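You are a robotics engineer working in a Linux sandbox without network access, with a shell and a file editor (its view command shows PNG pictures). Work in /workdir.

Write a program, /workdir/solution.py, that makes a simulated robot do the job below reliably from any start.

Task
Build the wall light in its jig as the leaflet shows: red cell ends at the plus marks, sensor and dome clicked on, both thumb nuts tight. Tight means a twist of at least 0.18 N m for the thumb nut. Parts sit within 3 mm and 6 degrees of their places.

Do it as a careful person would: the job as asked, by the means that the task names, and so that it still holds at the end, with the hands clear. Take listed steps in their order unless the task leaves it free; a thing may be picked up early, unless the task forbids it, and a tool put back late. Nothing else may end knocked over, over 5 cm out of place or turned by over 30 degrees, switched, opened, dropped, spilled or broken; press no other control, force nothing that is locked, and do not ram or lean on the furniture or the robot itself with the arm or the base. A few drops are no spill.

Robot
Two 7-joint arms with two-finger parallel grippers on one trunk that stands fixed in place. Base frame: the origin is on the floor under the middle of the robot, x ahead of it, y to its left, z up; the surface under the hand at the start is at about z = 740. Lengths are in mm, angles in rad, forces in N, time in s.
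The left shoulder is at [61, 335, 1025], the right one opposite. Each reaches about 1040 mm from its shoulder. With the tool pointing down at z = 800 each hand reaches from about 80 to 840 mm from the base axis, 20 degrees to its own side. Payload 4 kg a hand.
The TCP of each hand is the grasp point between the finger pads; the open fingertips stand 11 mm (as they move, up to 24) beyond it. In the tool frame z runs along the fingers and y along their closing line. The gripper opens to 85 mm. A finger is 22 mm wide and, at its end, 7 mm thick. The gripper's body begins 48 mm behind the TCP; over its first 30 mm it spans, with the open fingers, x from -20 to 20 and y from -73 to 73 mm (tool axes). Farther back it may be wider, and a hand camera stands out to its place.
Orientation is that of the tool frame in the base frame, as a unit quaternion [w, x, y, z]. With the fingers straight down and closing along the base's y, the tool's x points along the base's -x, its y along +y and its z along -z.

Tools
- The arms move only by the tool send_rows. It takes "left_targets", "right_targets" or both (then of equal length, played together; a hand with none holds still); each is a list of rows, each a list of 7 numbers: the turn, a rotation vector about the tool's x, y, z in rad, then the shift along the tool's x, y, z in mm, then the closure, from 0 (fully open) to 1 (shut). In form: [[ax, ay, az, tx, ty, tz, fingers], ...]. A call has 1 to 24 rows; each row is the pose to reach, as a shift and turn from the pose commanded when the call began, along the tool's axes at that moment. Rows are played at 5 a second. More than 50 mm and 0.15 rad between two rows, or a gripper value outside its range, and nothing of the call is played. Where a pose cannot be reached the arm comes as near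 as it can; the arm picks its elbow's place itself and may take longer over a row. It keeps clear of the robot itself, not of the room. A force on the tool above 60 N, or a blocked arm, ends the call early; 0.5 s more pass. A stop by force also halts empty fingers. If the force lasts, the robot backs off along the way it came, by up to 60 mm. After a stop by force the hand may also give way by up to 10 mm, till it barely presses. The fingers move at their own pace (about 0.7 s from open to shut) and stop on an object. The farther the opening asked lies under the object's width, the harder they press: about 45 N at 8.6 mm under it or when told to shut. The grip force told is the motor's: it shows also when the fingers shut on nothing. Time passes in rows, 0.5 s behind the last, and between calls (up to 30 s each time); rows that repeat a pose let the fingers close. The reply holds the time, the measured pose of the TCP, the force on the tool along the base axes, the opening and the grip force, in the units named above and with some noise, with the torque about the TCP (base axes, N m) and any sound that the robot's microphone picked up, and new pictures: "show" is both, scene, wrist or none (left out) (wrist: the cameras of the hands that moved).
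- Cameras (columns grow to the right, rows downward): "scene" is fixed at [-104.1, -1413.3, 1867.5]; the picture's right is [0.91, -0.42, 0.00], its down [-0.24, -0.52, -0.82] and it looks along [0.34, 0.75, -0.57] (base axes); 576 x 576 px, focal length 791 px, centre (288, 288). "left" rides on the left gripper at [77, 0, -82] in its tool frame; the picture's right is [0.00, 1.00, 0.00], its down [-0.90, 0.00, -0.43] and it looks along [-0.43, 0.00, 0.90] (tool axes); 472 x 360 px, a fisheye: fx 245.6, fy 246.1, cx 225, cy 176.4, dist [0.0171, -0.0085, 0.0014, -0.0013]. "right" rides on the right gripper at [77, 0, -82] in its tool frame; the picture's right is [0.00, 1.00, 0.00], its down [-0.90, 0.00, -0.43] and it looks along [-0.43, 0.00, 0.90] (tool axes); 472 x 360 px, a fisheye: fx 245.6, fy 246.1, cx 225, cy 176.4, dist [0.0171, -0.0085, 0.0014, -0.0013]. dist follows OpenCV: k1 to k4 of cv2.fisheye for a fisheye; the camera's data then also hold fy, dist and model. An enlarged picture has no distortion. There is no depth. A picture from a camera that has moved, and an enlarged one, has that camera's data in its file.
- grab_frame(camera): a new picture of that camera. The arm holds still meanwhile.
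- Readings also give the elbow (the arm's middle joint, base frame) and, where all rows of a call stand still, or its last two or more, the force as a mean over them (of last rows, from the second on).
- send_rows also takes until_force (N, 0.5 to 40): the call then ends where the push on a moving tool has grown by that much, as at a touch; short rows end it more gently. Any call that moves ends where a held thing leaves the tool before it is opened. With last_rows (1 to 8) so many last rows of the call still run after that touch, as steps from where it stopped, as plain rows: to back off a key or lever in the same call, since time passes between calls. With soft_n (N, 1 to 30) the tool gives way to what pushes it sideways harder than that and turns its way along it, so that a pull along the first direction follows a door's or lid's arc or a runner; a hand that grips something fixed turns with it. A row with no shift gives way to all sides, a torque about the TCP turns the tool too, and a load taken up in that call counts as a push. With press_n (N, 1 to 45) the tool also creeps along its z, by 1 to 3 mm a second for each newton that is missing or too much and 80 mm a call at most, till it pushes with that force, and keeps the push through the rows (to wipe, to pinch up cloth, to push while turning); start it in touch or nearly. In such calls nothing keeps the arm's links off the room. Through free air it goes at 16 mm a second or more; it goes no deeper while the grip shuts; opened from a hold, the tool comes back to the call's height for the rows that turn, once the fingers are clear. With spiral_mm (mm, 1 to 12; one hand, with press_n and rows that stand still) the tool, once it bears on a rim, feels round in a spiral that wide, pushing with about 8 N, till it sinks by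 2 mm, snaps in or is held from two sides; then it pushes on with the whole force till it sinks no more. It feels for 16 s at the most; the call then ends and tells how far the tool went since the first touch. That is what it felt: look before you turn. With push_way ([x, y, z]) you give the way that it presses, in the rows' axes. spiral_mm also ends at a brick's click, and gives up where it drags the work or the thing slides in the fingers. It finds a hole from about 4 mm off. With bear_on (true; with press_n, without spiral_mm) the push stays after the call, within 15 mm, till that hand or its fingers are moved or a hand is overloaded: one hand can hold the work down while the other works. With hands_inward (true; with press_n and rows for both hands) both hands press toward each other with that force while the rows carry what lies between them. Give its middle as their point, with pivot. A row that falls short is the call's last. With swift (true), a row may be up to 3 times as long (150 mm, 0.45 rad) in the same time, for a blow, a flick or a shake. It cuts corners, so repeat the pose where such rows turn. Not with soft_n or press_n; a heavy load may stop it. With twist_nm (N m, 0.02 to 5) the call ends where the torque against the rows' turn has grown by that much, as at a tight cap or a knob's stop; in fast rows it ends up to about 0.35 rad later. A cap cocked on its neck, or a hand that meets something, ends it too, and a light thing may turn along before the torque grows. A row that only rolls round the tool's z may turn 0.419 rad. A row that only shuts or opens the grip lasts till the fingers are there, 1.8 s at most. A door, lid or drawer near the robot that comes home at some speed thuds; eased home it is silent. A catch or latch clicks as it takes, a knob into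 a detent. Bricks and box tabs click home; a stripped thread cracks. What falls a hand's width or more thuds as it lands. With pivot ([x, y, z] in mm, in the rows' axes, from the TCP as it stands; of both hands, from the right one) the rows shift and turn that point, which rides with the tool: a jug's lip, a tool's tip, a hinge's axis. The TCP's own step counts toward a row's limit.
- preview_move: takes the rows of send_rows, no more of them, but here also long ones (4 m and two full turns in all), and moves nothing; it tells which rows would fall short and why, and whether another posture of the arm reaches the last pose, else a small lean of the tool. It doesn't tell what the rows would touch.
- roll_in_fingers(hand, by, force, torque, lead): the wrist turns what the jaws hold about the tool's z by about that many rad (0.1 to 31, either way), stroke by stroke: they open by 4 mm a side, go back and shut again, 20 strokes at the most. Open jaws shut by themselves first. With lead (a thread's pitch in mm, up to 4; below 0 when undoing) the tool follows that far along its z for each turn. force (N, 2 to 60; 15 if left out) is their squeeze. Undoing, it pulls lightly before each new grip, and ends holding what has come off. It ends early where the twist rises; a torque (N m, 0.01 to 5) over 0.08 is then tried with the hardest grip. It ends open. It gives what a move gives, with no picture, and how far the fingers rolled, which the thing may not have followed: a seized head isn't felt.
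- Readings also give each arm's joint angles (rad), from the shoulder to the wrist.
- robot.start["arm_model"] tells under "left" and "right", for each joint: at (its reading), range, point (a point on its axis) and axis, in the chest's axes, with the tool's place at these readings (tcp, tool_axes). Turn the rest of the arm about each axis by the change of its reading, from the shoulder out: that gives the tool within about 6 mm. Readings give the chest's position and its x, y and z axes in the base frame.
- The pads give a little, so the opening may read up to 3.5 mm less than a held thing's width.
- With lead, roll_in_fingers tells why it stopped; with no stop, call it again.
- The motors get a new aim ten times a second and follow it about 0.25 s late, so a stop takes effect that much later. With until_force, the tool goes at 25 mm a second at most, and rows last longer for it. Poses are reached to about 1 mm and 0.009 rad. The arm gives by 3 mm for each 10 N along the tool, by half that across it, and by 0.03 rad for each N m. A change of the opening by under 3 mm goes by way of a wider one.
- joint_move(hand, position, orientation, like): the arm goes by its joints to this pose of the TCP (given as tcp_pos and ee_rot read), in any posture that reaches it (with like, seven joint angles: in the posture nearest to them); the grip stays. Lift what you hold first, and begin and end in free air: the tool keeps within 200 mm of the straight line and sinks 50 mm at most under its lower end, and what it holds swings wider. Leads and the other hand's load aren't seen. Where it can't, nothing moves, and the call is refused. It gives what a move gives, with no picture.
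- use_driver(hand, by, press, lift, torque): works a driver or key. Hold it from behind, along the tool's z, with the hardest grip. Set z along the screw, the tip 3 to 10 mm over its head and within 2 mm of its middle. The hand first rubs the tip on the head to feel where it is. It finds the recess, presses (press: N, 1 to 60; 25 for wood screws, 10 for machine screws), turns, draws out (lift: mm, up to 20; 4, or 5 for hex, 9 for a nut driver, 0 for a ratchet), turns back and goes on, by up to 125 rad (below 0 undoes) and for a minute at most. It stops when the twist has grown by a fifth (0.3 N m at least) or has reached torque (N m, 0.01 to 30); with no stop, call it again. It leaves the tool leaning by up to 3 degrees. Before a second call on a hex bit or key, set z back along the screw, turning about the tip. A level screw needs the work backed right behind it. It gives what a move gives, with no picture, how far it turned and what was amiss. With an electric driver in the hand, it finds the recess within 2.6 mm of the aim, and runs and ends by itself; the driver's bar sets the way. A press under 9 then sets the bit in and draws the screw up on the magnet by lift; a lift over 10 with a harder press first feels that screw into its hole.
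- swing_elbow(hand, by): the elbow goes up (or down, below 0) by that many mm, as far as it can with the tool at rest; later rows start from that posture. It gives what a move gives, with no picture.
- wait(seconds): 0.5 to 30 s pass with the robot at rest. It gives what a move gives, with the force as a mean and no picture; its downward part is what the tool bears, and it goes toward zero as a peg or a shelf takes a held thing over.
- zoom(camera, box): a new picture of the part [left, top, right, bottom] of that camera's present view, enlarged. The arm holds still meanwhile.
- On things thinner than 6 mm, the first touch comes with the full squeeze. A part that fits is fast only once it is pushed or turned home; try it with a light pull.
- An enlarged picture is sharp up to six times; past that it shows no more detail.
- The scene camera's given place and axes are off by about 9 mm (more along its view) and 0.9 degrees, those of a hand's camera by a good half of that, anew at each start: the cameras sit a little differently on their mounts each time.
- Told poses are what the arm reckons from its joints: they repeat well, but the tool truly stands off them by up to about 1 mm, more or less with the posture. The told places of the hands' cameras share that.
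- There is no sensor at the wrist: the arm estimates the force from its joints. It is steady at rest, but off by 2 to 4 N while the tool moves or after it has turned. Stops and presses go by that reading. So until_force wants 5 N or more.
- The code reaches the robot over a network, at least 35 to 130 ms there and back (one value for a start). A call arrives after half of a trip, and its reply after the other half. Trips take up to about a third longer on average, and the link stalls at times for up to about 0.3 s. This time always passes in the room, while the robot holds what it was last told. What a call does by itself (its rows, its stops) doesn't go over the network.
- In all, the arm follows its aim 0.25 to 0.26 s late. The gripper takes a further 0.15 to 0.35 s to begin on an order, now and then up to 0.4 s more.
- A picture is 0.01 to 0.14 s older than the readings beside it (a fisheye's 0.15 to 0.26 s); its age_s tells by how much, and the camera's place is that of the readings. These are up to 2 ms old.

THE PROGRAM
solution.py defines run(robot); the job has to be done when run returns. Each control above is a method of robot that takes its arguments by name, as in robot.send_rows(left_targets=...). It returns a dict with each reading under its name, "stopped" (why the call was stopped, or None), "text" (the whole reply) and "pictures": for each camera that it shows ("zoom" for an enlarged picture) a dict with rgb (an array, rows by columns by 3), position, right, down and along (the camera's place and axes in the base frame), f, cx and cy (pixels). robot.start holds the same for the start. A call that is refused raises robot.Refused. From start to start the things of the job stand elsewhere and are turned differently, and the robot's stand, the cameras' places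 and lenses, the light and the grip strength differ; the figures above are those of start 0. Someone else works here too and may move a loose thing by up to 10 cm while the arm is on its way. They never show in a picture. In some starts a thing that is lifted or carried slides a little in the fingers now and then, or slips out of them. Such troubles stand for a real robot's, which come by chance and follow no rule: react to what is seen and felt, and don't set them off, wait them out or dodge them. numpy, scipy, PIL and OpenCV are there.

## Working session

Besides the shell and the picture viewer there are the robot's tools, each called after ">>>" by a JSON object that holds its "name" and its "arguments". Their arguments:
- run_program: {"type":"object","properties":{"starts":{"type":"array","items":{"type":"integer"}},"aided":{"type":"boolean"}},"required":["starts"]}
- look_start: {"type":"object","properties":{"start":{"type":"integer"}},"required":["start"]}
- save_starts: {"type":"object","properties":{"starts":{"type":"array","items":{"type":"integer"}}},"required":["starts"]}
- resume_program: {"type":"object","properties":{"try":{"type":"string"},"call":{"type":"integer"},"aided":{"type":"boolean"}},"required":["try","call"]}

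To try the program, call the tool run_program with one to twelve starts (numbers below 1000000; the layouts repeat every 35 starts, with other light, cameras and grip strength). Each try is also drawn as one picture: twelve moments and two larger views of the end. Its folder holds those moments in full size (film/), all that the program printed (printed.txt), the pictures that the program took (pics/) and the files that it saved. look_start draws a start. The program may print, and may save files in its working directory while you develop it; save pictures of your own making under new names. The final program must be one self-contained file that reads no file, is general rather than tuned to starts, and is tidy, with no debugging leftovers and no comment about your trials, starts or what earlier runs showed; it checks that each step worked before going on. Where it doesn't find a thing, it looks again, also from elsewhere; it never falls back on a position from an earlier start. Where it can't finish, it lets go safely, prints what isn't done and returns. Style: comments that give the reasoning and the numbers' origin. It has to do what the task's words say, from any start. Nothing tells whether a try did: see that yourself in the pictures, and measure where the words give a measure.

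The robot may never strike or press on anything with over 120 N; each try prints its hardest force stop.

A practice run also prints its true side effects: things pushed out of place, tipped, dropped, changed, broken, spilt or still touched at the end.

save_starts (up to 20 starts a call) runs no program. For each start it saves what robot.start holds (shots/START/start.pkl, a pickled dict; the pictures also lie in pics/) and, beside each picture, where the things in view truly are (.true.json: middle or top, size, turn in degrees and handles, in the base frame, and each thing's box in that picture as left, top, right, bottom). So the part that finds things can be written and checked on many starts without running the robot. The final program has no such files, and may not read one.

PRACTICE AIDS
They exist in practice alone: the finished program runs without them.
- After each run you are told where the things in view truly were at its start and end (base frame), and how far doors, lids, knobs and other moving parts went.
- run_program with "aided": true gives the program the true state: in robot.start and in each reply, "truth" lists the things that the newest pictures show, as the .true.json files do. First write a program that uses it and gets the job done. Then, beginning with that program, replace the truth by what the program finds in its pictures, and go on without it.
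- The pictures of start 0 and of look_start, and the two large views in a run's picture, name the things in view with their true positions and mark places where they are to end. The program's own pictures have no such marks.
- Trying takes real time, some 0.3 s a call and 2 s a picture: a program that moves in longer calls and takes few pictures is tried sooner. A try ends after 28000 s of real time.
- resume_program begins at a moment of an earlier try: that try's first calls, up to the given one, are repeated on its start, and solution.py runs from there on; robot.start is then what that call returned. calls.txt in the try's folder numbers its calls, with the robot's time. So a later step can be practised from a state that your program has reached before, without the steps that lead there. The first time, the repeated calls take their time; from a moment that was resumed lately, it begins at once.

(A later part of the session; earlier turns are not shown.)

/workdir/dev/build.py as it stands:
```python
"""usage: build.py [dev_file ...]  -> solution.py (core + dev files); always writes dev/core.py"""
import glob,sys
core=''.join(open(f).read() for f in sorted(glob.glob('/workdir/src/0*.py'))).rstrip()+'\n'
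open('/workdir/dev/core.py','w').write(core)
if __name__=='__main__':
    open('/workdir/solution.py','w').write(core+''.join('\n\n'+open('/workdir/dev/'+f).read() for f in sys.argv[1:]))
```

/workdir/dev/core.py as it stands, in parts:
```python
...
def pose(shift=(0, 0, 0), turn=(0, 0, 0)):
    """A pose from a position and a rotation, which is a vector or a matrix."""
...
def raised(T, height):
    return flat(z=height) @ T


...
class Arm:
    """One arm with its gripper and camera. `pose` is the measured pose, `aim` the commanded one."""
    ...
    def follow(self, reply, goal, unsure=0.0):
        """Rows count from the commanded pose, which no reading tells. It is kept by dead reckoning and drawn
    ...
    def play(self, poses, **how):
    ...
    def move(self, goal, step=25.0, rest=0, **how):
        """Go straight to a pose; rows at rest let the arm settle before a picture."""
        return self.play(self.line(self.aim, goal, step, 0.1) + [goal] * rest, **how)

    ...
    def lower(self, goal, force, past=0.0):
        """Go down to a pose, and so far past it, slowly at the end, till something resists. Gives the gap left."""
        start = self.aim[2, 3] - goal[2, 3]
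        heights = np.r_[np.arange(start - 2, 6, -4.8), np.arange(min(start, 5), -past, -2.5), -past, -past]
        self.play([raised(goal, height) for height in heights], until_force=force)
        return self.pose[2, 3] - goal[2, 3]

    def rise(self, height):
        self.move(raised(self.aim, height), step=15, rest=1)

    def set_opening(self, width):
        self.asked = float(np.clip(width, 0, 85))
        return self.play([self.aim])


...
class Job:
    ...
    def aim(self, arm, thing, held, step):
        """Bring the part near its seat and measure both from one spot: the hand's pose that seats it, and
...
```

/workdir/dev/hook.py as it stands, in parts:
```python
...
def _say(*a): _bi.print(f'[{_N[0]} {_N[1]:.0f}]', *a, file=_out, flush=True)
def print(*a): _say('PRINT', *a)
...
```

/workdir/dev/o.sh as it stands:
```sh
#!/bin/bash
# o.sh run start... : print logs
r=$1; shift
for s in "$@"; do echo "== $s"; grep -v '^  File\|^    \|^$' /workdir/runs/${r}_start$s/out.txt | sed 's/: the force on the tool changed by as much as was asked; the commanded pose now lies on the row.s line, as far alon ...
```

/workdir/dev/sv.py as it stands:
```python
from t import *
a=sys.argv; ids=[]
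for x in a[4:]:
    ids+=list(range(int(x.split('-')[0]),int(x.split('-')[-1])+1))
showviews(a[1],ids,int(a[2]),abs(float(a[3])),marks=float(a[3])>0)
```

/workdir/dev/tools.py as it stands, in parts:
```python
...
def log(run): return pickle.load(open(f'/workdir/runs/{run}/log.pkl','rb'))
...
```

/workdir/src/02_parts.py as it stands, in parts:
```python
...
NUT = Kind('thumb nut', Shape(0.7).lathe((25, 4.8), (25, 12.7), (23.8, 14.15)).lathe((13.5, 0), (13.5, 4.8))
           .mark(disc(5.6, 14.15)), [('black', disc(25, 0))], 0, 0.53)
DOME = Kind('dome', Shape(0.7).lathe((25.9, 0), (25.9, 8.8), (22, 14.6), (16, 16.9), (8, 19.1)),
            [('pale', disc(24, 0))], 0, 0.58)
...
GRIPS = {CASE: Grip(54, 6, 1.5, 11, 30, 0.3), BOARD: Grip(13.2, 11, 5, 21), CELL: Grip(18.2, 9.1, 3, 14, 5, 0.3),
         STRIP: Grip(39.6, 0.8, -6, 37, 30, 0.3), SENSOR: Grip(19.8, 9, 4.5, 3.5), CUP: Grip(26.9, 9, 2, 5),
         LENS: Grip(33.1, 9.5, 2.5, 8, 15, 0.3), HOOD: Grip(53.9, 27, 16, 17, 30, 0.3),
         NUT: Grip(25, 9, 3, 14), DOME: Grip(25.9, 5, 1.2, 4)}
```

View /workdir/runs/011_start14/film.png

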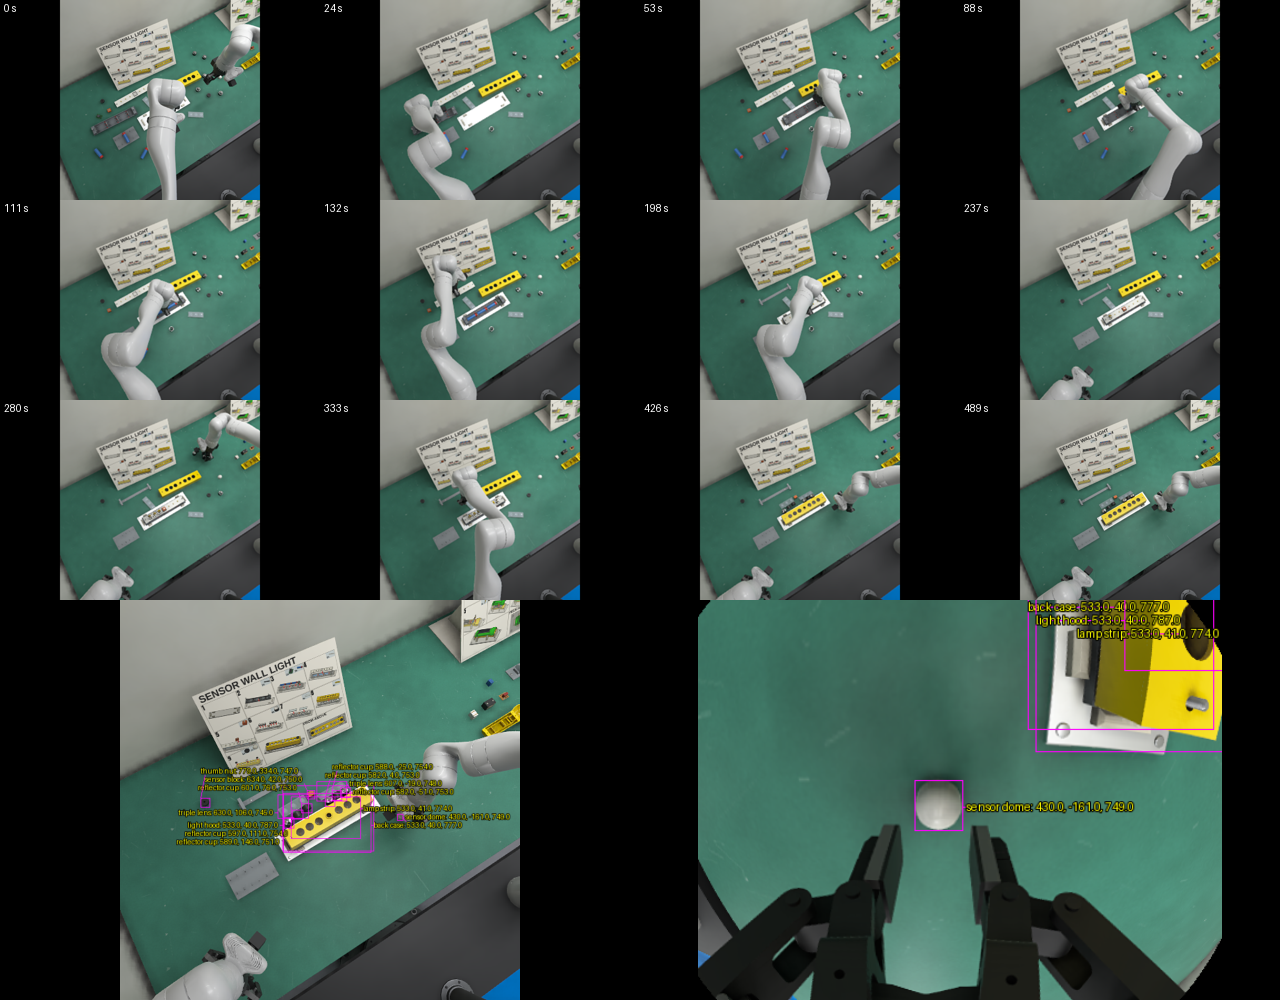

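```bash
cd /workdir/dev; for s in 11 6; do ./o.sh 011 $s | sed -n '/STEP 6/,/STEP 7/p' | cut -c1-260; done; ./o.sh 011 11 | sed -n '/STEP 15/,$p' | cut -c1-260 | head -30; grep -h "heard" ../runs/0*/out.txt
```

```text
[80 155] STEP 6 sensor
[80 155] PICK sensor [322. 333. 748.] left cost=3.1 open=38 lean=[-0. 11.  0.] yaw=12
[82 159]   fit#25 v31 sensor m=1.42 d=[-0.41 -0.2   1.1 ] [  0   0 -31] z=740.5
[83 162]   lowered err=[ 0.3 -0.1 -0.6] [-1  3  0] F=[ 0.1 -1.3  2.5]
[84 164]   gripped w=20.0 dheld=[-0.17  0.    0.61] [ 0 -3  0] F=[ 0.5 -0.7  2.5]
[86 167]   fit#26 v32 sensor m=1.28 d=[0.59 0.09 0.45] [ -3 -15  -1] z=791.5
[86 167]   fit#27 v32 lamp strip m=1.56 d=[ 0.5  -0.27  0.98] [ 0  0 -2] z=771.1
[88 170]    > send_rows {'until_force': 7} heard: snap / stopped in row 6 (left hand) TOUCH
[88 170]   lowered err=[ 0.5 -0.3  1.3] [ 1 -4  3] F=[-0.5  1.4  2.8]
[89 183]    > send_rows {'press_n': 25, 'spiral_mm': 2} the left tool went since the first touch: [0.2, 2.2, -0.3] / stopped in row 4 (left hand): it sank and bears again, or is held from two sides; the commanded pose is now the measured one
[89 183]   inserted err=[0.58 1.84 0.88] F=[-0.5  1.7  1.3] w=20.0
[92 186]   fit#28 v33 sensor m=1.40 d=[0.88 1.96 1.87] [ -6 -11  -3] z=774.5
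[92 186] STEP 7 reflector cup
[78 162] STEP 6 sensor
[78 162] PICK sensor [448. 181. 748.] left cost=0.6 open=38 lean=[-0. -0.  0.] yaw=-80
[80 165]   fit#24 v30 sensor m=1.48 d=[-0.15  0.19  1.07] [0 0 5] z=740.2
[81 169]   lowered err=[-0.1  0.  -1.5] [ 4 -1  0] F=[-1.2 -1.2 -1.7]
[82 170]   gripped w=20.1 dheld=[ 0.25 -0.02  1.6 ] [-2 -4  0] F=[-1.3 -0.6 -1.3]
[84 173]   fit#25 v31 sensor m=1.39 d=[-0.29 -0.1  -0.32] [  5 -21   1] z=790.6
[84 173]   fit#26 v31 lamp strip m=1.99 d=[ 0.22 -0.12  0.54] [0 0 2] z=771.3
[86 176]    > send_rows {'until_force': 7} stopped in row 6 (left hand) TOUCH
[86 176]   lowered err=[0.3 0.1 1.2] [1 3 4] F=[0.1 0.7 2.3]
[87 193]    > send_rows {'press_n': 25, 'spiral_mm': 2} the left tool went since the first touch: [-0.7, 0.0, 0.0]
[87 193]   inserted err=[-0.19  0.08  0.94] F=[ 3.6 -0.3  6.2] w=20.1
[90 196]   fit#27 v32 sensor m=1.38 d=[ 1.31 -0.46  2.49] [ -4 -19 -17] z=775.3
[90 196] STEP 7 reflector cup
[184 332] STEP 15 hood
[184 332] PICK hood [ 629. -203.  761.] right cost=0.5 open=72 lean=[-0. -0.  0.] yaw=86
[186 334]   fit#61 v60 hood m=1.51 d=[ 0.41 -0.31 -0.4 ] [ 0  0 -3] z=740.1
[187 338]   lowered err=[-0.2 -0.  -0.2] [0 0 3] F=[-0.2 -2.2  0.3]
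[188 339]   gripped w=54.0 dheld=[ 0.21 -0.04 -0.15] [-1 -2 -3] F=[ 0.  -2.2  0.9]
[191 342]   fit#62 v61 hood m=1.68 d=[-0.23  0.14 -0.27] [4 2 1] z=789.1
[191 342]   fit#63 v62 back case m=1.27 d=[-1.66 -0.32  0.1 ] [0 0 1] z=746.7
[192 344]    > send_rows {} heard: pop
[193 345]    > send_rows {'until_force': 7} stopped in row 5 (right hand) TOUCH
[193 345]   lowered err=[ 3.6  1.2 21.8] [  2 -11  -9] F=[ 0.6 -1.3 -1.4]
[194 356]    > send_rows {'press_n': 9, 'spiral_mm': 2.5} the right tool went since the first touch: [-0.9, -6.0, -6.3] / stopped in row 4 (right hand): it sank and bears again, or is held from two sides; the commanded pose is now the measured one
[195 358]    > send_rows {'until_force': 7} stopped in row 4 (right hand) TOUCH
[195 358]   lowered err=[ 1.   0.3 14.3] [-1 -1  0] F=[-1.3  1.4  2.1]
[195 358]   inserted err=[ 4.42 -4.49 14.28] F=[-1.3  1.4  2.1] w=54.0
[198 360]   fit#64 v63 hood m=0.11 d=[-1.67  1.37 -0.4 ] [-5 -4 -5] z=756.3
[198 360] STEP 16 dome
[198 360] PICK dome [ 788. -298.  750.] right cost=3.6 open=44 lean=[-0. -6.  0.] yaw=15
[200 364]   fit#65 v64 dome m=1.38 d=[ 1.09 -0.16  0.61] [0 0 0] z=741.0
[201 368]   lowered err=[-0.  -0.3 -0.6] [-1  1 -1] F=[-1.9 -0.3  2.3]
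[202 369]   gripped w=26.0 dheld=[0.14 0.   0.5 ] [ 1 -2  1] F=[-1.8  0.2  1.5]
[203 373]    > send_rows {'swift': True} stopped in row 13 (right hand): the held thing left the tool; the commanded pose is now the measured one
[203 373] PRINT Trying again: the right arm was stopped: stopped in row 13 (right hand): the held thing left the tool; the commanded pose is now the measured one.
[207 378] LOOKED 65 dome(639,-88)1.2
[207 378] PICK dome [639. -88. 750.] right cost=1.4 open=44 lean=[-0. -0.  0.] yaw=0
[209 380]   fit#66 v66 dome m=0.21 d=[-3.1  -1.29  0.01] [0 0 0] z=740.8
[209 380] PRINT Trying again: the dome is not where it was seen.
[213 384] LOOKED 67 dome(637,-20)1.2
[213 384] PICK dome [637. -20. 750.] right cost=1.4 open=44 lean=[-0. -0.  0.] yaw=0
[215 387]   fit#67 v68 dome m=0.31 d=[ 1.18 -2.49  0.01] [0 0 0] z=740.8
[215 387] PRINT Trying again: the dome is not where it was seen.
[88 170]    > send_rows {'until_force': 7} heard: snap / stopped in row 6 (left hand): the force on the tool changed by as much as was asked; the commanded pose now lies on the row's line, as far along as the tool got
[192 344]    > send_rows {} heard: pop
[86 181]    > send_rows {'until_force': 7} heard: snap
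[88 200]    > send_rows {} heard: pop
```

```bash
cd /workdir/dev; python sv.py 011_start14 3 1 27 28 29 31 32 36 37 39 40; python -c "
import cv2; print(cv2.imread('/workdir/tmp/m.png').shape)"
```

```text
(1416, 1416, 3)
```

View /workdir/tmp/m.png

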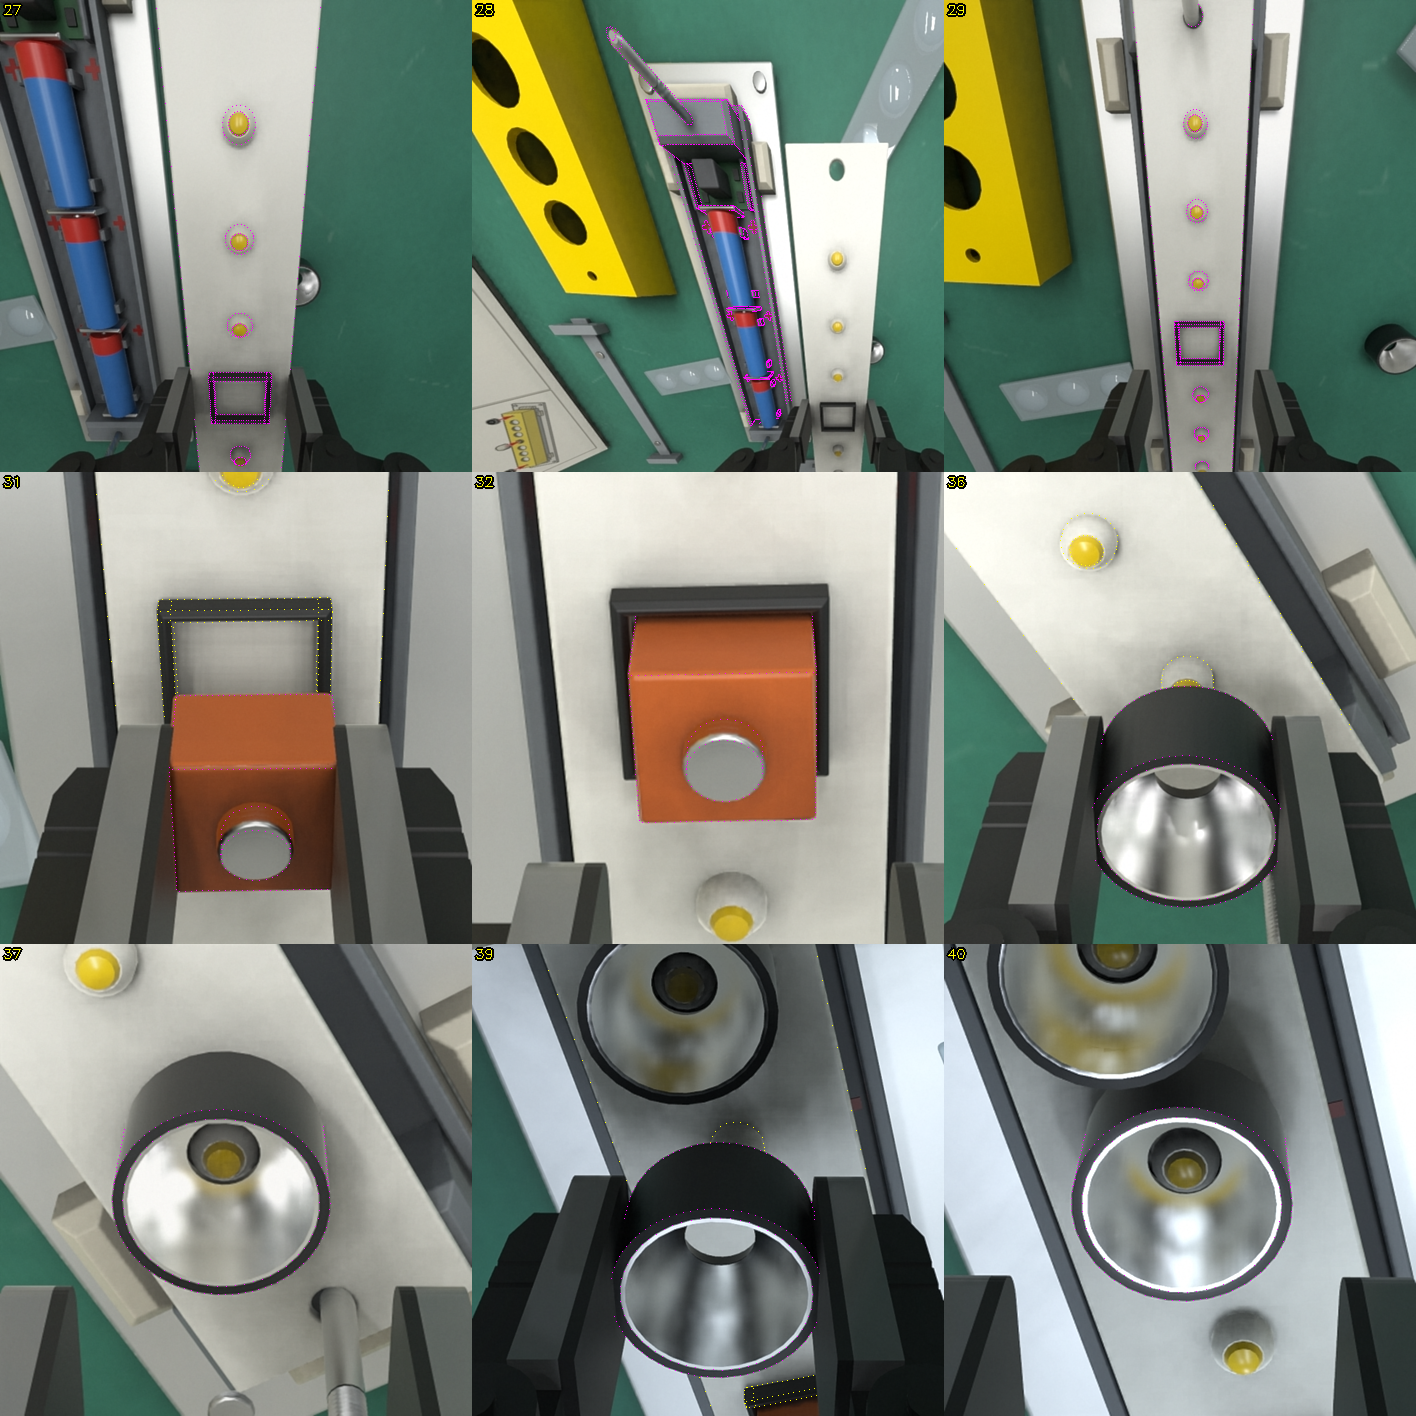

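```bash
cd /workdir/dev; sed -n '1,3p;83,89p' ../runs/011_start6/calls.txt | cut -c1-150
cat > exp.py <<'E'
def _run(robot):
    arm = Arm(robot, 'left'); arm.asked = 10.8
    def st(tag): _say(tag, 'z', arm.pose[:3,3].round(2), 'aim', arm.aim[2,3].round(2), 'F', arm.force, 'w', arm.width)
    st('start')
    arm.move(raised(arm.aim, -5), rest=2); st('near')
    for k in range(14):
        arm.move(raised(arm.aim, -0.7), rest=2); st('down')
        if arm.force[2] > 22: break
    for k in range(18):
        r = arm.move(raised(arm.aim, 1.0), rest=2); st('up')
        if 'pop' in r['text']: break
    arm.move(raised(arm.aim, 1.0), rest=2); st('up')
    r = arm.play([arm.aim] * 8, press_n=15); st('press')
    arm.play([arm.aim] * 2); st('rest')
    arm.set_opening(25); st('open')
    arm.set_opening(10.8); st('shut')
    for k in range(8):
        r = arm.move(pose((1,0,0)) @ arm.aim, rest=2); st('side')
        if 'pop' in r['text']: break
E
python build.py hook.py exp.py
```

```text
1 2.3 s send_rows
2 2.5 s zoom
3 2.7 s zoom
83 172.6 s send_rows
84 172.7 s zoom
85 173.7 s send_rows
86 175.6 s send_rows
87 192.9 s send_rows
88 194.8 s send_rows
89 196.4 s send_rows
```

>>> {"name": "resume_program", "arguments": {"try": "011_start6", "call": 85}}

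```text
start 6: the program ran to its end; ended at 234 s after 47 calls; force stops 0; side effects: wl strip is still touched; wl sensor is still touched; picture: runs/012_start6/film.png
truly, at the start (base frame, mm): back case middle [632.0, 238.0, 771.0], turned -90.0 degrees; light hood middle [609.0, -127.0, 761.0], turned 88.0 degrees; lamp strip middle [715.0, 140.0, 755.0], turned -90.0 degrees; lithium cell middle [386.0, 278.0, 749.0], turned 106.0 degrees; lithium cell middle [508.0, 314.0, 753.0], turned 0.0 degrees; lithium cell middle [510.0, 214.0, 749.0], turned 0.0 degrees; driver board middle [449.0, 451.0, 749.0], turned 110.0 degrees; reflector cup middle [587.0, -374.0, 748.0], turned -5.0 degrees; reflector cup middle [687.0, -48.0, 748.0], turned 142.0 degrees; reflector cup middle [692.0, -238.0, 748.0], turned -169.0 degrees; reflector cup middle [412.0, -57.0, 748.0], turned 66.0 degrees; reflector cup middle [541.0, -318.0, 748.0], turned -131.0 degrees; reflector cup middle [817.0, -311.0, 748.0], turned 43.0 degrees; triple lens middle [424.0, 79.0, 745.0], turned 83.0 degrees; triple lens middle [689.0, -151.0, 745.0], turned 99.0 degrees; sensor block middle [447.0, 181.0, 749.0], turned 100.0 degrees
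truly, at the end (base frame, mm): back case middle [534.0, 39.0, 777.0], turned -90.0 degrees; light hood middle [609.0, -127.0, 761.0], turned 88.0 degrees; lamp strip middle [534.0, 39.0, 774.0], turned -90.0 degrees; reflector cup middle [587.0, -374.0, 748.0], turned -5.0 degrees; reflector cup middle [687.0, -48.0, 748.0], turned 142.0 degrees; reflector cup middle [692.0, -238.0, 748.0], turned -169.0 degrees; reflector cup middle [412.0, -57.0, 748.0], turned 66.0 degrees; reflector cup middle [541.0, -318.0, 748.0], turned -131.0 degrees; reflector cup middle [817.0, -311.0, 748.0], turned 43.0 degrees; triple lens middle [424.0, 79.0, 745.0], turned 83.0 degrees; triple lens middle [689.0, -151.0, 745.0], turned 99.0 degrees; sensor block middle [535.0, 38.0, 783.0], turned 90.0 degrees; sensor dome middle [680.0, -357.0, 749.0], turned -4.0 degrees; thumb nut middle [719.0, 379.0, 747.0], turned -9.0 degrees; thumb nut middle [621.0, -430.0, 747.0], turned 88.0 degrees; wall light leaflet middle [880.0, -39.0, 873.0], turned -87.0 degrees
```

```bash
cd /workdir/dev; ./o.sh 012 6 | cut -c1-200
```

```text
== 6
[1 0] start z [533.1  38.3 808.4] aim 808.4 F [-1.4  1.  -1.6] w 20.1
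[2 175] near z [532.9  38.2 803.1] aim 803.25 F [-1.3  0.5 -1.3] w 20.1
[3 176] down z [533.   38.5 802.6] aim 802.57 F [-1.   0.8 -1.4] w 20.1
[4 178] down z [533.   38.5 802.5] aim 802.03 F [-0.7  0.9 -1.4] w 20.1
[5 179] down z [533.3  38.5 801.9] aim 801.45 F [-0.4  0.4 -0.4] w 20.1
[6 180] down z [533.3  38.5 801.8] aim 800.93 F [-0.9  0.6  1.3] w 20.1
[7 182] down z [533.4  38.5 801.7] aim 800.46 F [-1.2  0.8  3.2] w 20.1
[8 183] down z [533.4  38.4 801.7] aim 800.03 F [-1.3  0.9  2.9] w 20.1
[9 184] down z [533.5  38.4 801.6] aim 799.62 F [-1.6  1.2  5.2] w 20.1
[10 185] down z [533.4  38.4 801.6] aim 801.59 F [-0.7  1.3  6.1] w 20.1
[11 187] down z [533.4  38.4 801.6] aim 801.25 F [-0.7  1.   6. ] w 20.1
[12 188] down z [533.4  38.4 801.6] aim 800.9 F [-0.9  1.8  7.8] w 20.1
[13 189] down z [533.5  38.4 801.5] aim 800.53 F [-1.8  2.2  9.3] w 20.1
[14 190] down z [533.5  38.4 801.5] aim 800.18 F [-1.7  2.3  9.3] w 20.1
[15 192] down z [533.5  38.4 801.5] aim 799.84 F [-2.6  2.6 10.7] w 20.1
[16 193] down z [533.6  38.4 801.5] aim 799.5 F [-2.9  2.9 12.4] w 20.1
[17 194] up z [533.7  38.4 801.5] aim 800.64 F [-2.2  2.5 10.5] w 20.1
[18 195] up z [533.7  38.4 801.5] aim 801.63 F [-1.7  2.2  8.9] w 20.1
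[19 197] up z [533.7  38.4 801.5] aim 802.49 F [-0.9  2.   7.4] w 20.1
[20 198] up z [533.7  38.4 801.5] aim 803.27 F [-0.5  1.6  5.5] w 20.1
[21 199] up z [533.7  38.4 801.5] aim 801.51 F [-0.2  1.3  3.8] w 20.1
[22 200] up z [533.7  38.4 801.6] aim 802.05 F [0.2 1.1 2.2] w 20.1
[23 202] up z [533.3  38.4 801.8] aim 802.63 F [0.6 0.8 0.7] w 20.1
[24 203] up z [533.2  38.5 801.9] aim 803.19 F [-0.2  1.1 -1.4] w 20.1
[25 204] up z [533.2  38.2 802.9] aim 803.92 F [-0.1  0.6 -1.7] w 20.1
[26 205] up z [533.2  38.3 804.1] aim 804.78 F [ 0.3  0.5 -1.7] w 20.1
[27 207] up z [533.2  38.3 804.8] aim 805.62 F [ 0.1  0.4 -1.5] w 20.1
[28 208] up z [533.3  38.3 806. ] aim 806.54 F [ 0.   0.5 -1.2] w 20.1
[29 209] up z [533.1  38.2 806.8] aim 807.44 F [ 0.2  0.3 -1.5] w 20.1
[30 210] up z [533.3  38.2 807.8] aim 808.37 F [-0.4 -0.2 -1.4] w 20.1
[31 212] up z [533.2  38.3 808.9] aim 809.31 F [-0.6 -0.3 -2.1] w 20.1
[32 213] up z [533.2  38.3 810. ] aim 810.28 F [-0.7 -0.8 -1.5] w 20.1
[33 214] up z [533.3  38.1 811. ] aim 811.25 F [-1.  -0.7 -1.7] w 20.1
[34 216] up z [533.1  38.2 811.7] aim 812.2 F [-0.2 -1.1 -2.1] w 20.1
[35 217] up z [533.2  37.9 812.9] aim 813.17 F [-0.6 -0.5 -2.6] w 20.1
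[36 219] press z [533.4  38.1 801.6] aim 801.62 F [-4.2  3.6 15.3] w 20.1
[37 220] rest z [533.5  38.1 801.6] aim 801.6 F [-3.9  3.5 15.1] w 20.1
[38 222] open z [533.2  38.3 801.9] aim 801.74 F [-1.1 -0.1 -2. ] w 25.2
[39 223] shut z [533.3  38.3 802.1] aim 801.86 F [-0.8  0.1 -1.6] w 20.1
[40 225] side z [533.8  38.1 801.6] aim 801.8 F [-5.7  3.4 14.5] w 20.1
[41 226] side z [534.4  37.9 801.5] aim 801.74 F [-7.6  3.6 15.3] w 20.1
[42 227] side z [534.9  38.2 801.5] aim 801.69 F [-7.7  3.6 15.5] w 20.1
[43 228] side z [535.3  38.2 801.5] aim 801.66 F [-7.6  4.5 15.8] w 20.1
[44 230] side z [535.7  38.1 801.2] aim 801.6 F [-8.9  4.9 16.4] w 20.1
[45 231]    > send_rows {} heard: snap
[45 231] side z [535.9  38.  801.2] aim 801.55 F [-10.3   5.6  17.2] w 20.1
[46 232] side z [536.   38.  801.2] aim 801.51 F [-12.3   5.4  17.2] w 20.1
[47 234] side z [536.   38.  801.2] aim 801.48 F [-12.4   5.5  17.2] w 20.1
[47 234] END real 133
```

```bash
cd /workdir/dev; cat > exp.py <<'E'
def _run(robot):
    arm = Arm(robot, 'left'); arm.asked = 10.8
    def st(tag): _say(tag, 'z', arm.pose[:3,3].round(2), 'F', arm.force, 'w', arm.width)
    st('start')
    arm.move(raised(arm.aim, -5), rest=2); st('near')
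    for k in range(14):
        r = arm.move(raised(arm.aim, -1), rest=2); st('down')
        if arm.force[2] > 22 or 'snap' in r['text']: break
    for k in range(25):
        r = arm.move(raised(arm.aim, 1.0), rest=2); st('up')
        if 'pop' in r['text'] or arm.pose[2,3] > 808: break
    arm.move(raised(arm.aim, 1.0), rest=2); st('up')
    r = arm.play([arm.aim] * 8, press_n=15); st('press')
    arm.set_opening(25); st('open')
    arm.play([arm.aim] * 2); st('rest')
    arm.rise(20); st('rise')
E
python build.py hook.py exp.py
```

```text
(no output)
```

>>> {"name": "resume_program", "arguments": {"try": "011_start14", "call": 85}}

```text
start 14: the program ran to its end; ended at 201 s after 18 calls; force stops 0; side effects: none; picture: runs/013_start14/film.png
truly, at the start (base frame, mm): back case middle [633.0, 325.0, 771.0], turned -93.0 degrees; light hood middle [624.0, -134.0, 761.0], turned -93.0 degrees; lamp strip middle [715.0, 140.0, 755.0], turned -90.0 degrees; lithium cell middle [509.0, 487.0, 749.0], turned -167.0 degrees; lithium cell middle [508.0, 314.0, 753.0], turned 0.0 degrees; lithium cell middle [378.0, 265.0, 749.0], turned -59.0 degrees; driver board middle [705.0, 394.0, 749.0], turned -50.0 degrees; reflector cup middle [593.0, -306.0, 748.0], turned -77.0 degrees; reflector cup middle [707.0, -386.0, 748.0], turned 66.0 degrees; reflector cup middle [537.0, -215.0, 748.0], turned 134.0 degrees; reflector cup middle [443.0, -322.0, 748.0], turned -126.0 degrees; reflector cup middle [413.0, 63.0, 748.0], turned -44.0 degrees; reflector cup middle [766.0, -346.0, 748.0], turned 106.0 degrees; triple lens middle [620.0, 96.0, 745.0], turned 11.0 degrees; triple lens middle [411.0, -110.0, 745.0], turned -124.0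 degrees; sensor block middle [705.0, 325.0, 749.0], turned -98.0 degrees
truly, at the end (base frame, mm): back case middle [532.0, 41.0, 777.0], turned -90.0 degrees; light hood middle [624.0, -134.0, 761.0], turned -93.0 degrees; lamp strip middle [532.0, 41.0, 774.0], turned -90.0 degrees; reflector cup middle [593.0, -306.0, 748.0], turned -77.0 degrees; reflector cup middle [707.0, -386.0, 748.0], turned 66.0 degrees; reflector cup middle [537.0, -215.0, 748.0], turned 134.0 degrees; reflector cup middle [443.0, -322.0, 748.0], turned -126.0 degrees; reflector cup middle [413.0, 63.0, 748.0], turned -44.0 degrees; reflector cup middle [766.0, -346.0, 748.0], turned 106.0 degrees; triple lens middle [620.0, 96.0, 745.0], turned 11.0 degrees; triple lens middle [411.0, -110.0, 745.0], turned -124.0 degrees; sensor block middle [532.0, 41.0, 782.0], turned -91.0 degrees; sensor dome middle [537.0, -388.0, 749.0], turned -89.0 degrees; thumb nut middle [779.0, 334.0, 747.0], turned -9.0 degrees; thumb nut middle [471.0, -251.0, 747.0], turned -18.0 degrees; wall light leaflet middle [876.0, 4.0, 873.0], turned -94.0 degrees
```

```bash
cd /workdir/dev; ./o.sh 013 14 | cut -c1-200; python - <<'E'
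from t import *
L=log('011_start14')
for k in (85,86,87,88,89):
    n,a,r=L['calls'][k-1]; print(k,n,r['left_tcp_pos'],r['left_ee_rot'],r['left_contact_force'],r['left_torque'],r['left_width'])
print(r.keys()); print(L['calls'][85][2]['text'])
E
```

```text
== 14
[1 0] start z [531.6  40.8 811.5] F [ 1.6 -0.4  0.8] w 19.9
[2 180] near z [530.8  40.5 805.9] F [ 0.6 -1.1  1.4] w 19.9
[3 182] down z [531.3  40.3 805.2] F [0.8 0.6 1.7] w 19.9
[4 183] down z [530.7  40.6 804.3] F [2.  0.7 2.4] w 19.9
[5 184] down z [531.   40.3 803.3] F [2.  0.6 2.6] w 19.9
[6 185]    > send_rows {} heard: snap
[6 185] down z [531.5  40.2 802.5] F [0.4 0.1 3.4] w 19.9
[7 186] up z [531.1  40.3 802.6] F [ 1.2 -1.4  2. ] w 19.9
[8 188] up z [531.   40.3 803.1] F [ 1.2 -0.4  0.4] w 19.9
[9 189] up z [531.   40.1 804.7] F [ 1.1 -0.8  1.1] w 19.9
[10 190] up z [530.8  40.5 806. ] F [ 3.2 -2.1  0. ] w 19.9
[11 191] up z [531.1  40.3 807.1] F [1.3 0.1 0.6] w 19.9
[12 192] up z [531.   40.3 807.9] F [ 2.7 -2.  -0.5] w 19.9
[13 193]    > send_rows {} heard: pop
[13 193] up z [530.7  40.6 808.8] F [ 1.7 -1.3 -1. ] w 19.9
[14 195] up z [530.4  40.9 810. ] F [-0.4  1.8  0.6] w 19.9
[15 197]    > send_rows {'press_n': 15} heard: snap
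[15 197] press z [531.1  40.2 802.1] F [-2.8  1.9 15.2] w 19.9
[16 198] open z [531.   40.2 802.2] F [ 0.5 -0.4  0.2] w 25.4
[17 200] rest z [530.9  40.2 802.2] F [ 0.8 -0.1  0.4] w 25.4
[18 201] rise z [530.9  41.7 813.9] F [0.2 0.7 1. ] w 25.4
[18 201] END real 54
85 send_rows [531.6, 40.9, 811.4] [0.018, -0.701, 0.713, 0.02] [1.6, -0.4, 0.8] [0.01, 0.25, 0.06] 19.9
86 send_rows [531.2, 40.0, 802.4] [0.017, -0.701, 0.713, 0.023] [1.1, -1.6, 4.8] [0.11, -0.04, 0.0] 19.9
87 send_rows [530.9, 40.1, 801.4] [0.02, -0.703, 0.711, 0.021] [2.0, 1.6, 5.8] [-0.04, -0.36, -0.15] 19.9
88 send_rows [530.6, 40.2, 801.5] [0.02, -0.703, 0.711, 0.021] [-0.3, 0.2, 0.3] [0.01, -0.06, -0.01] 25.4
89 send_rows [527.8, 39.6, 842.0] [0.019, -0.7, 0.713, 0.026] [-0.4, 0.4, 0.5] [0.0, 0.02, -0.08] 25.4
dict_keys(['stopped', 'text', 'time', 'left_tcp_pos', 'left_ee_rot', 'left_contact_force', 'left_torque', 'left_width', 'left_grip_force', 'left_joint angles', 'left_elbow', 'right_tcp_pos', 'right_ee_rot', 'right_contact_force', 'right_torque', 'right_width', 'right_grip_force', 'right_joint angles', 'right_elbow', "left joints allow a turn about the tool's z of", 'chest position', 'chest axes', 'pictures'])
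time: 180.9
left_tcp_pos: [531.2, 40.0, 802.4]
left_ee_rot: [0.017, -0.701, 0.713, 0.023]
left_contact_force: [1.1, -1.6, 4.8]
left_torque: [0.11, -0.04, 0.0]
left_width: 19.9
left_grip_force: 20.5
left_joint angles: [0.269, 0.939, -0.588, 1.363, 0.586, 1.058, 0.607]
left_elbow: [387.0, 246.0, 1275.9]
right_tcp_pos: [299.7, -409.2, 980.3]
right_ee_rot: [0.0, 0.826, 0.564, 0.0]
right_contact_force: [-5.3, 0.8, -2.3]
right_torque: [-0.34, -1.24, -0.35]
right_width: 84.6
right_grip_force: 0.0
right_joint angles: [-0.799, -0.042, -0.45, 2.126, -0.021, 1.054, 1.559]
right_elbow: [40.7, -319.9, 1444.9]
left joints allow a turn about the tool's z of: [2.793, -4.712]
chest position: [-0.0, 0.1, 1024.9]
chest axes: [[1.0, 0.0, 0.0], [0.0, 1.0, 0.0], [0.0, 0.0, 1.0]]
heard: snap
```

```bash
cd /workdir/dev; python - <<'E'
from t import *
for run in ('011_start14','011_start11','011_start6'):
    L=log(run); print(run,[(r[s+'_width'],r[s+'_grip_force']) for (n,a,r),(n0,a0,r0) in zip(L['calls'][1:],L['calls']) for s in ('left','right') if r[s+'_grip_force']>5 and r0[s+'_grip_force']<5])
E
sed -i 's/HOOD: Grip(53.9, 27, 16, 17, 30, 0.3)/HOOD: Grip(53.9, 27, 16, 51, 30, 0.3)/; s/SENSOR: Grip(19.8, 9, 4.5, 3.5)/SENSOR: Grip(19.8, 10, 6.3, 3.5)/; s/DOME: Grip(25.9, 5, 1.2, 4)/DOME: Grip(25.9, 5, 2.3, 4)/' ../src/02_parts.py
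cat > exp.py <<'E'
RESUME = ('011_start11', 15, 19)
def _insert(self, arm, kind, hand):
    def st(tag): _say(tag, 'd', (arm.pose[:3,3]-hand[:3,3]).round(2), 'F', arm.force, 'w', arm.width, 'q7', arm.joints[6])
    arm.move(raised(hand, GRIPS[kind].entry + 5))
    for k in range(4):
        gap = arm.lower(hand, 7, past=2)
        if gap < 2 or kind is NUT: break
    if kind is DOME:
        for k in range(10):
            r = arm.move(raised(arm.aim, -1), rest=2); st('down')
            if arm.force[2] > 15 or 'snap' in r['text']: break
    if kind is NUT:
        st('nut')
        for by in (6.3, 6.3, 12.6, 31, 31, 31):
            reply = self.robot.roll_in_fingers(hand=arm.side, by=by, torque=0.27, lead=1.0)
            arm.follow(reply, arm.aim, 3); st('rolled')
            if reply['stopped']: break
        arm.aim = arm.pose
Job.insert = _insert
E
python build.py hook.py exp.py
```

```text
Traceback (most recent call last):
  File "<stdin>", line 3, in <module>
KeyError: 'left_grip_force'
```

>>> {"name": "resume_program", "arguments": {"try": "011_start11", "call": 184}}

```text
start 11: the program ran to its end; ended at 606 s after 65 calls; force stops 0; side effects: none; picture: runs/014_start11/film.png
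truly, at the start (base frame, mm): back case middle [634.0, 151.0, 771.0], turned -84.0 degrees; light hood middle [629.0, -203.0, 761.0], turned -95.0 degrees; lamp strip middle [715.0, 90.0, 755.0], turned -90.0 degrees; lithium cell middle [508.0, 312.0, 753.0], turned 0.0 degrees; lithium cell middle [311.0, 213.0, 749.0], turned 154.0 degrees; lithium cell middle [388.0, 90.0, 749.0], turned 175.0 degrees; driver board middle [455.0, 422.0, 749.0], turned 152.0 degrees; reflector cup middle [357.0, -108.0, 748.0], turned -60.0 degrees; reflector cup middle [495.0, -343.0, 748.0], turned -16.0 degrees; reflector cup middle [416.0, -51.0, 748.0], turned 91.0 degrees; reflector cup middle [556.0, -485.0, 748.0], turned 69.0 degrees; reflector cup middle [604.0, -410.0, 748.0], turned 16.0 degrees; reflector cup middle [453.0, -223.0, 748.0], turned -68.0 degrees; triple lens middle [721.0, -156.0, 745.0], turned -103.0 degrees; triple lens middle [758.0, -351.0, 745.0], turned 4.0 degrees; sensor block middle [322.0, 332.0, 749.0], turned -171.0 degrees
truly, at the end (base frame, mm): back case middle [533.0, -10.0, 777.0], turned -90.0 degrees; light hood middle [534.0, -10.0, 779.0], turned -90.0 degrees; triple lens middle [533.0, 56.0, 786.0], turned -90.0 degrees; triple lens middle [533.0, -74.0, 786.0], turned 90.0 degrees; sensor dome middle [534.0, -10.0, 805.0], turned 159.0 degrees; thumb nut middle [702.0, 406.0, 747.0], turned 89.0 degrees; thumb nut middle [534.0, 117.0, 803.0], turned 32.0 degrees; wall light leaflet middle [876.0, -2.0, 873.0], turned -89.0 degrees
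```

```bash
cd /workdir/dev; ./o.sh 014 11 | cut -c1-420
```

```text
== 11
[2 0] STEP 0 hood
[2 0] PICK hood [ 629. -203.  761.] right cost=0.5 open=72 lean=[-0. -0.  0.] yaw=86
[4 334]   fit#0 v2 hood m=1.52 d=[ 0.37  0.03 -0.31] [0 0 0] z=740.2
[5 338]   lowered err=[ 0.  -0.3  0.2] [ 5  4 -3] F=[-0.4 -1.5  0.3]
[6 339]   gripped w=54.0 dheld=[ 0.17 -0.12 -0.46] [-4  4  3] F=[ 0.1 -1.8 -0.1]
[9 342]   fit#1 v3 hood m=1.63 d=[ 0.02  0.01 -0.27] [ 2 -2 -3] z=822.8
[9 342]   fit#2 v4 back case m=1.11 d=[-1.56 -0.06  0.43] [0 0 3] z=747.0
[11 347]   lowered err=[-0.1  0.4  0.7] [ 0  1 -3] F=[-0.6  1.2  3. ]
[14 350]   fit#3 v5 hood m=1.61 d=[-0.08  0.17  0.15] [0 2 0] z=757.1
[14 350] STEP 1 dome
[14 350] PICK dome [ 788. -298.  750.] right cost=3.6 open=44 lean=[-0. -6.  0.] yaw=15
[16 354]   fit#4 v6 dome m=1.40 d=[0.63 0.12 0.01] [0 0 0] z=740.4
[17 357]   lowered err=[ 0.4 -0.3  0. ] [1 1 3] F=[-0.6  1.1  1.4]
[18 359]   gripped w=26.0 dheld=[-0.4 -0.  -0.2] [-1  1 -3] F=[-0.7  0.8  0.4]
[20 363]   fit#5 v7 dome m=1.18 d=[-0.13 -0.08  0.99] [3 1 0] z=814.6
[20 363]   fit#6 v7 hood m=1.46 d=[-0.21 -0.21  0.24] [0 0 3] z=757.4
[22 365]    > send_rows {'until_force': 7} heard: snap
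[22 365]   lowered err=[0.7 0.1 0.6] [ 4 -4 -2] F=[ 0.3 -0.5  4.5]
[23 366] down d [0.58 0.29 0.47] F [ 0.5 -1.5  6. ] w 26.0 q7 -0.539
[24 368] down d [0.68 0.29 0.47] F [-0.2 -1.9  8. ] w 26.0 q7 -0.539
[25 369] down d [0.68 0.29 0.47] F [-1.  -2.1  9.2] w 26.0 q7 -0.539
[26 370] down d [0.68 0.29 0.47] F [-1.3 -2.5 10.9] w 26.0 q7 -0.539
[27 371] down d [0.68 0.29 0.37] F [-2.6 -2.6 12.5] w 26.0 q7 -0.541
[28 372] down d [ 0.88  0.59 -0.23] F [-2.7 -2.6 13.3] w 26.0 q7 -0.541
[29 373] down d [ 0.88  0.59 -0.33] F [-2.6 -2.9 14.4] w 26.0 q7 -0.541
[30 374] down d [ 0.98  0.59 -0.33] F [-3.5 -3.  15.9] w 26.0 q7 -0.539
[33 378]   fit#7 v8 dome m=1.42 d=[1.03 0.4  1.69] [ 0 -7  0] z=795.9
[33 378] STEP 2 thumb nut
[33 378] PICK thumb nut [703. 408. 746.] left cost=0.5 open=43 lean=[-0. -0.  0.] yaw=-75
[36 386]   fit#8 v9 thumb nut m=0.71 d=[ 0.85 -2.13  1.17] [0 0 0] z=740.4
[36 386] PRINT Trying again: the thumb nut is not where it was seen.
[40 390] LOOKED 10 
[40 390] PICK thumb nut [ 660. -385.  748.] right cost=1.5 open=43 lean=[-0. -0.  0.] yaw=75
[43 397]   fit#9 v11 thumb nut m=0.97 d=[ 0.51 -0.38  0.67] [0 0 0] z=741.4
[44 400]   lowered err=[-0.3 -0.3 -0.9] [-3  0  4] F=[-0.5  1.1 -1. ]
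[45 402]   gripped w=24.8 dheld=[0.38 0.   0.03] [ 0 -3 -4] F=[-0.3  0.1 -1.2]
[46 404]    > send_rows {'swift': True} stopped in row 12 (right hand): the held thing left the tool; the commanded pose is now the measured one
[46 404] PRINT Trying again: the right arm was stopped: stopped in row 12 (right hand): the held thing left the tool; the commanded pose is now the measured one.
[50 408] LOOKED 12 nut(648,-213)2.0
[50 408] PICK thumb nut [ 648. -213.  748.] right cost=1.4 open=43 lean=[-0. -0.  0.] yaw=90
[52 411]   fit#10 v13 thumb nut m=0.98 d=[-0.62 -1.57  0.63] [0 0 0] z=741.3
[53 414]   lowered err=[-0.4  0.5 -0.1] [ 0 -3 -3] F=[-1.3  0.2 -2.9]
[54 416]   gripped w=25.6 dheld=[-0.54  0.02  0.21] [3 0 3] F=[-1.   0.7 -3.4]
[56 419]   fit#11 v14 thumb nut m=1.12 d=[ 0.21 -0.06 -0.2 ] [ 0 -3  0] z=823.8
[56 419]   fit#12 v14 hood m=1.50 d=[ 0.2  -0.88  0.02] [ 0 -2 -4] z=757.4
[58 422]    > send_rows {'until_force': 7} stopped in row 7 (right hand) TOUCH
[58 422]   lowered err=[-0.5  0.   7.1] [3 2 4] F=[-1.6  0.3 -2. ]
[58 422] nut d [-0.5   0.03  7.06] F [-1.6  0.3 -2. ] w 25.6 q7 0.668
[59 444]    > roll_in_fingers {'hand': 'right', 'by': 6.3, 'torque': 0.27, 'lead': 1.0} fingers rolled: 6.301 / strokes: 3
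[59 444] rolled d [-0.8  -0.47  6.76] F [-1.1 -0.2 -2.6] w 38.7 q7 -2.192
[60 477]    > roll_in_fingers {'hand': 'right', 'by': 6.3, 'torque': 0.27, 'lead': 1.0} fingers rolled: 6.301 / strokes: 3
[60 477] rolled d [-1.5  -0.07  5.16] F [ 0.7  0.7 -3.5] w 38.7 q7 -2.208
[61 536]    > roll_in_fingers {'hand': 'right', 'by': 12.6, 'torque': 0.27, 'lead': 1.0} fingers rolled: 12.601 / strokes: 5
[61 536] rolled d [-1.6  -1.77  4.26] F [ 0.8  2.5 -1.7] w 38.7 q7 -2.227
[62 603]    > roll_in_fingers {'hand': 'right', 'by': 31, 'torque': 0.27, 'lead': 1.0} fingers rolled: 12.601 / strokes: 6 / stopped: the twist at the wrist rose to the torque asked for
[62 603] rolled d [-0.1  -0.97  1.96] F [-1.1 -0.7 -4.9] w 39.3 q7 -1.913
[65 606]   fit#13 v15 thumb nut m=0.92 d=[-0.94  0.65  1.75] [ 0 -5  0] z=795.8
[65 606] STEP 3 thumb nut
[65 606] Traceback (most recent call last):
AttributeError: 'NoneType' object has no attribute 'kind'
[65 606] END real 712
```

```bash
cd /workdir/dev; tail -9 ../runs/014_start11/calls.txt; python - <<'E'
from t import *
for run in ('011_start14','011_start11','011_start6','014_start11'):
    L=log(run); C=[c for c in L['calls'] if 'left_grip_force' in c[2]]; print(run,[(r[s+'_width'],r[s+'_grip_force']) for (n,a,r),(n0,a0,r0) in zip(C[1:],C) for s in ('left','right') if r[s+'_grip_force']>5 and r0[s+'_grip_force']<5])
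for n,a,r in L['calls'][57:63]: print(n, r['right_torque'], r['right_ee_rot'], r['right_elbow'], r['stopped'], r["right joints allow a turn about the tool's z of"] if "right joints allow a turn about the tool's z of" in r else None, [k for k in r if not k.startswith(('left','right'))])
E
python sv.py 014_start11 4 0.8 7 8 9 11 14 15 4 5
```

```text
241 419.8 s send_rows
242 421.7 s send_rows
243 444.1 s roll_in_fingers
244 476.6 s roll_in_fingers
245 535.6 s roll_in_fingers
246 603.4 s roll_in_fingers
247 604.6 s send_rows
248 606.1 s send_rows
249 606.1 s zoom
011_start14 [(53.8, 19.2), (14.0, 19.3), (18.3, 20.9), (17.9, 16.8), (18.3, 21.3), (40.2, 23.0), (19.9, 20.1), (25.7, 21.3), (26.9, 23.6), (26.5, 23.3), (26.5, 23.4), (26.9, 18.9), (26.9, 19.9), (32.8, 23.6), (32.8, 24.0), (53.8, 20.5), (25.7, 23.7), (25.7, 18.7), (25.7, 23.1), (25.7, 19.5), (25.7, 19.5)]
011_start11 [(54.0, 19.5), (14.0, 18.8), (18.5, 21.0), (17.9, 20.0), (18.5, 18.1), (40.0, 20.4), (20.0, 19.6), (26.8, 23.5), (26.8, 18.7), (27.2, 20.8), (26.8, 23.7), (26.8, 19.1), (26.8, 19.6), (32.8, 23.8), (33.1, 19.7), (54.0, 19.9), (26.0, 22.9)]
011_start6 [(54.1, 21.9), (13.9, 24.8), (18.0, 17.9), (18.4, 18.1), (17.7, 20.7), (40.1, 20.9), (20.1, 21.4), (26.5, 25.7), (25.8, 25.4), (25.8, 25.7), (25.8, 25.4)]
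014_start11 [(54.0, 20.5), (26.0, 23.2), (24.8, 20.4), (25.6, 19.9)]
send_rows [-0.06, -0.17, 0.17] [0.001, 0.705, 0.709, 0.0] [354.1, -118.9, 1238.8] stopped in row 7 (right hand): the force on the tool changed by as much as was asked; the commanded pose now lies on the row's line, as far along as the tool got [4.189, -2.618] ['stopped', 'text', 'time', 'chest position', 'chest axes', 'stopped in row 7 (right hand)', 'pictures']
roll_in_fingers [0.06, -0.15, 0.0] [-0.002, -0.7, 0.714, -0.002] [291.9, -53.2, 1241.0] None None ['stopped', 'text', 'time', 'chest position', 'chest axes', 'fingers rolled', 'strokes', 'pictures']
roll_in_fingers [-0.16, 0.04, 0.0] [-0.005, -0.693, 0.721, 0.0] [292.1, -52.2, 1238.2] None None ['stopped', 'text', 'time', 'chest position', 'chest axes', 'fingers rolled', 'strokes', 'pictures']
roll_in_fingers [-0.38, 0.09, 0.02] [-0.007, -0.683, 0.731, 0.003] [292.9, -51.9, 1238.0] None None ['stopped', 'text', 'time', 'chest position', 'chest axes', 'fingers rolled', 'strokes', 'pictures']
roll_in_fingers [0.07, 0.0, -0.23] [0.009, 0.8, -0.6, -0.007] [304.0, -60.0, 1236.1] the twist at the wrist rose to the torque asked for None ['stopped', 'text', 'time', 'chest position', 'chest axes', 'fingers rolled', 'strokes', 'pictures']
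send_rows [0.07, 0.07, -0.22] [0.009, 0.8, -0.6, -0.007] [304.0, -60.0, 1236.1] None [1.396, -5.411] ['stopped', 'text', 'time', 'chest position', 'chest axes', 'pictures']
```

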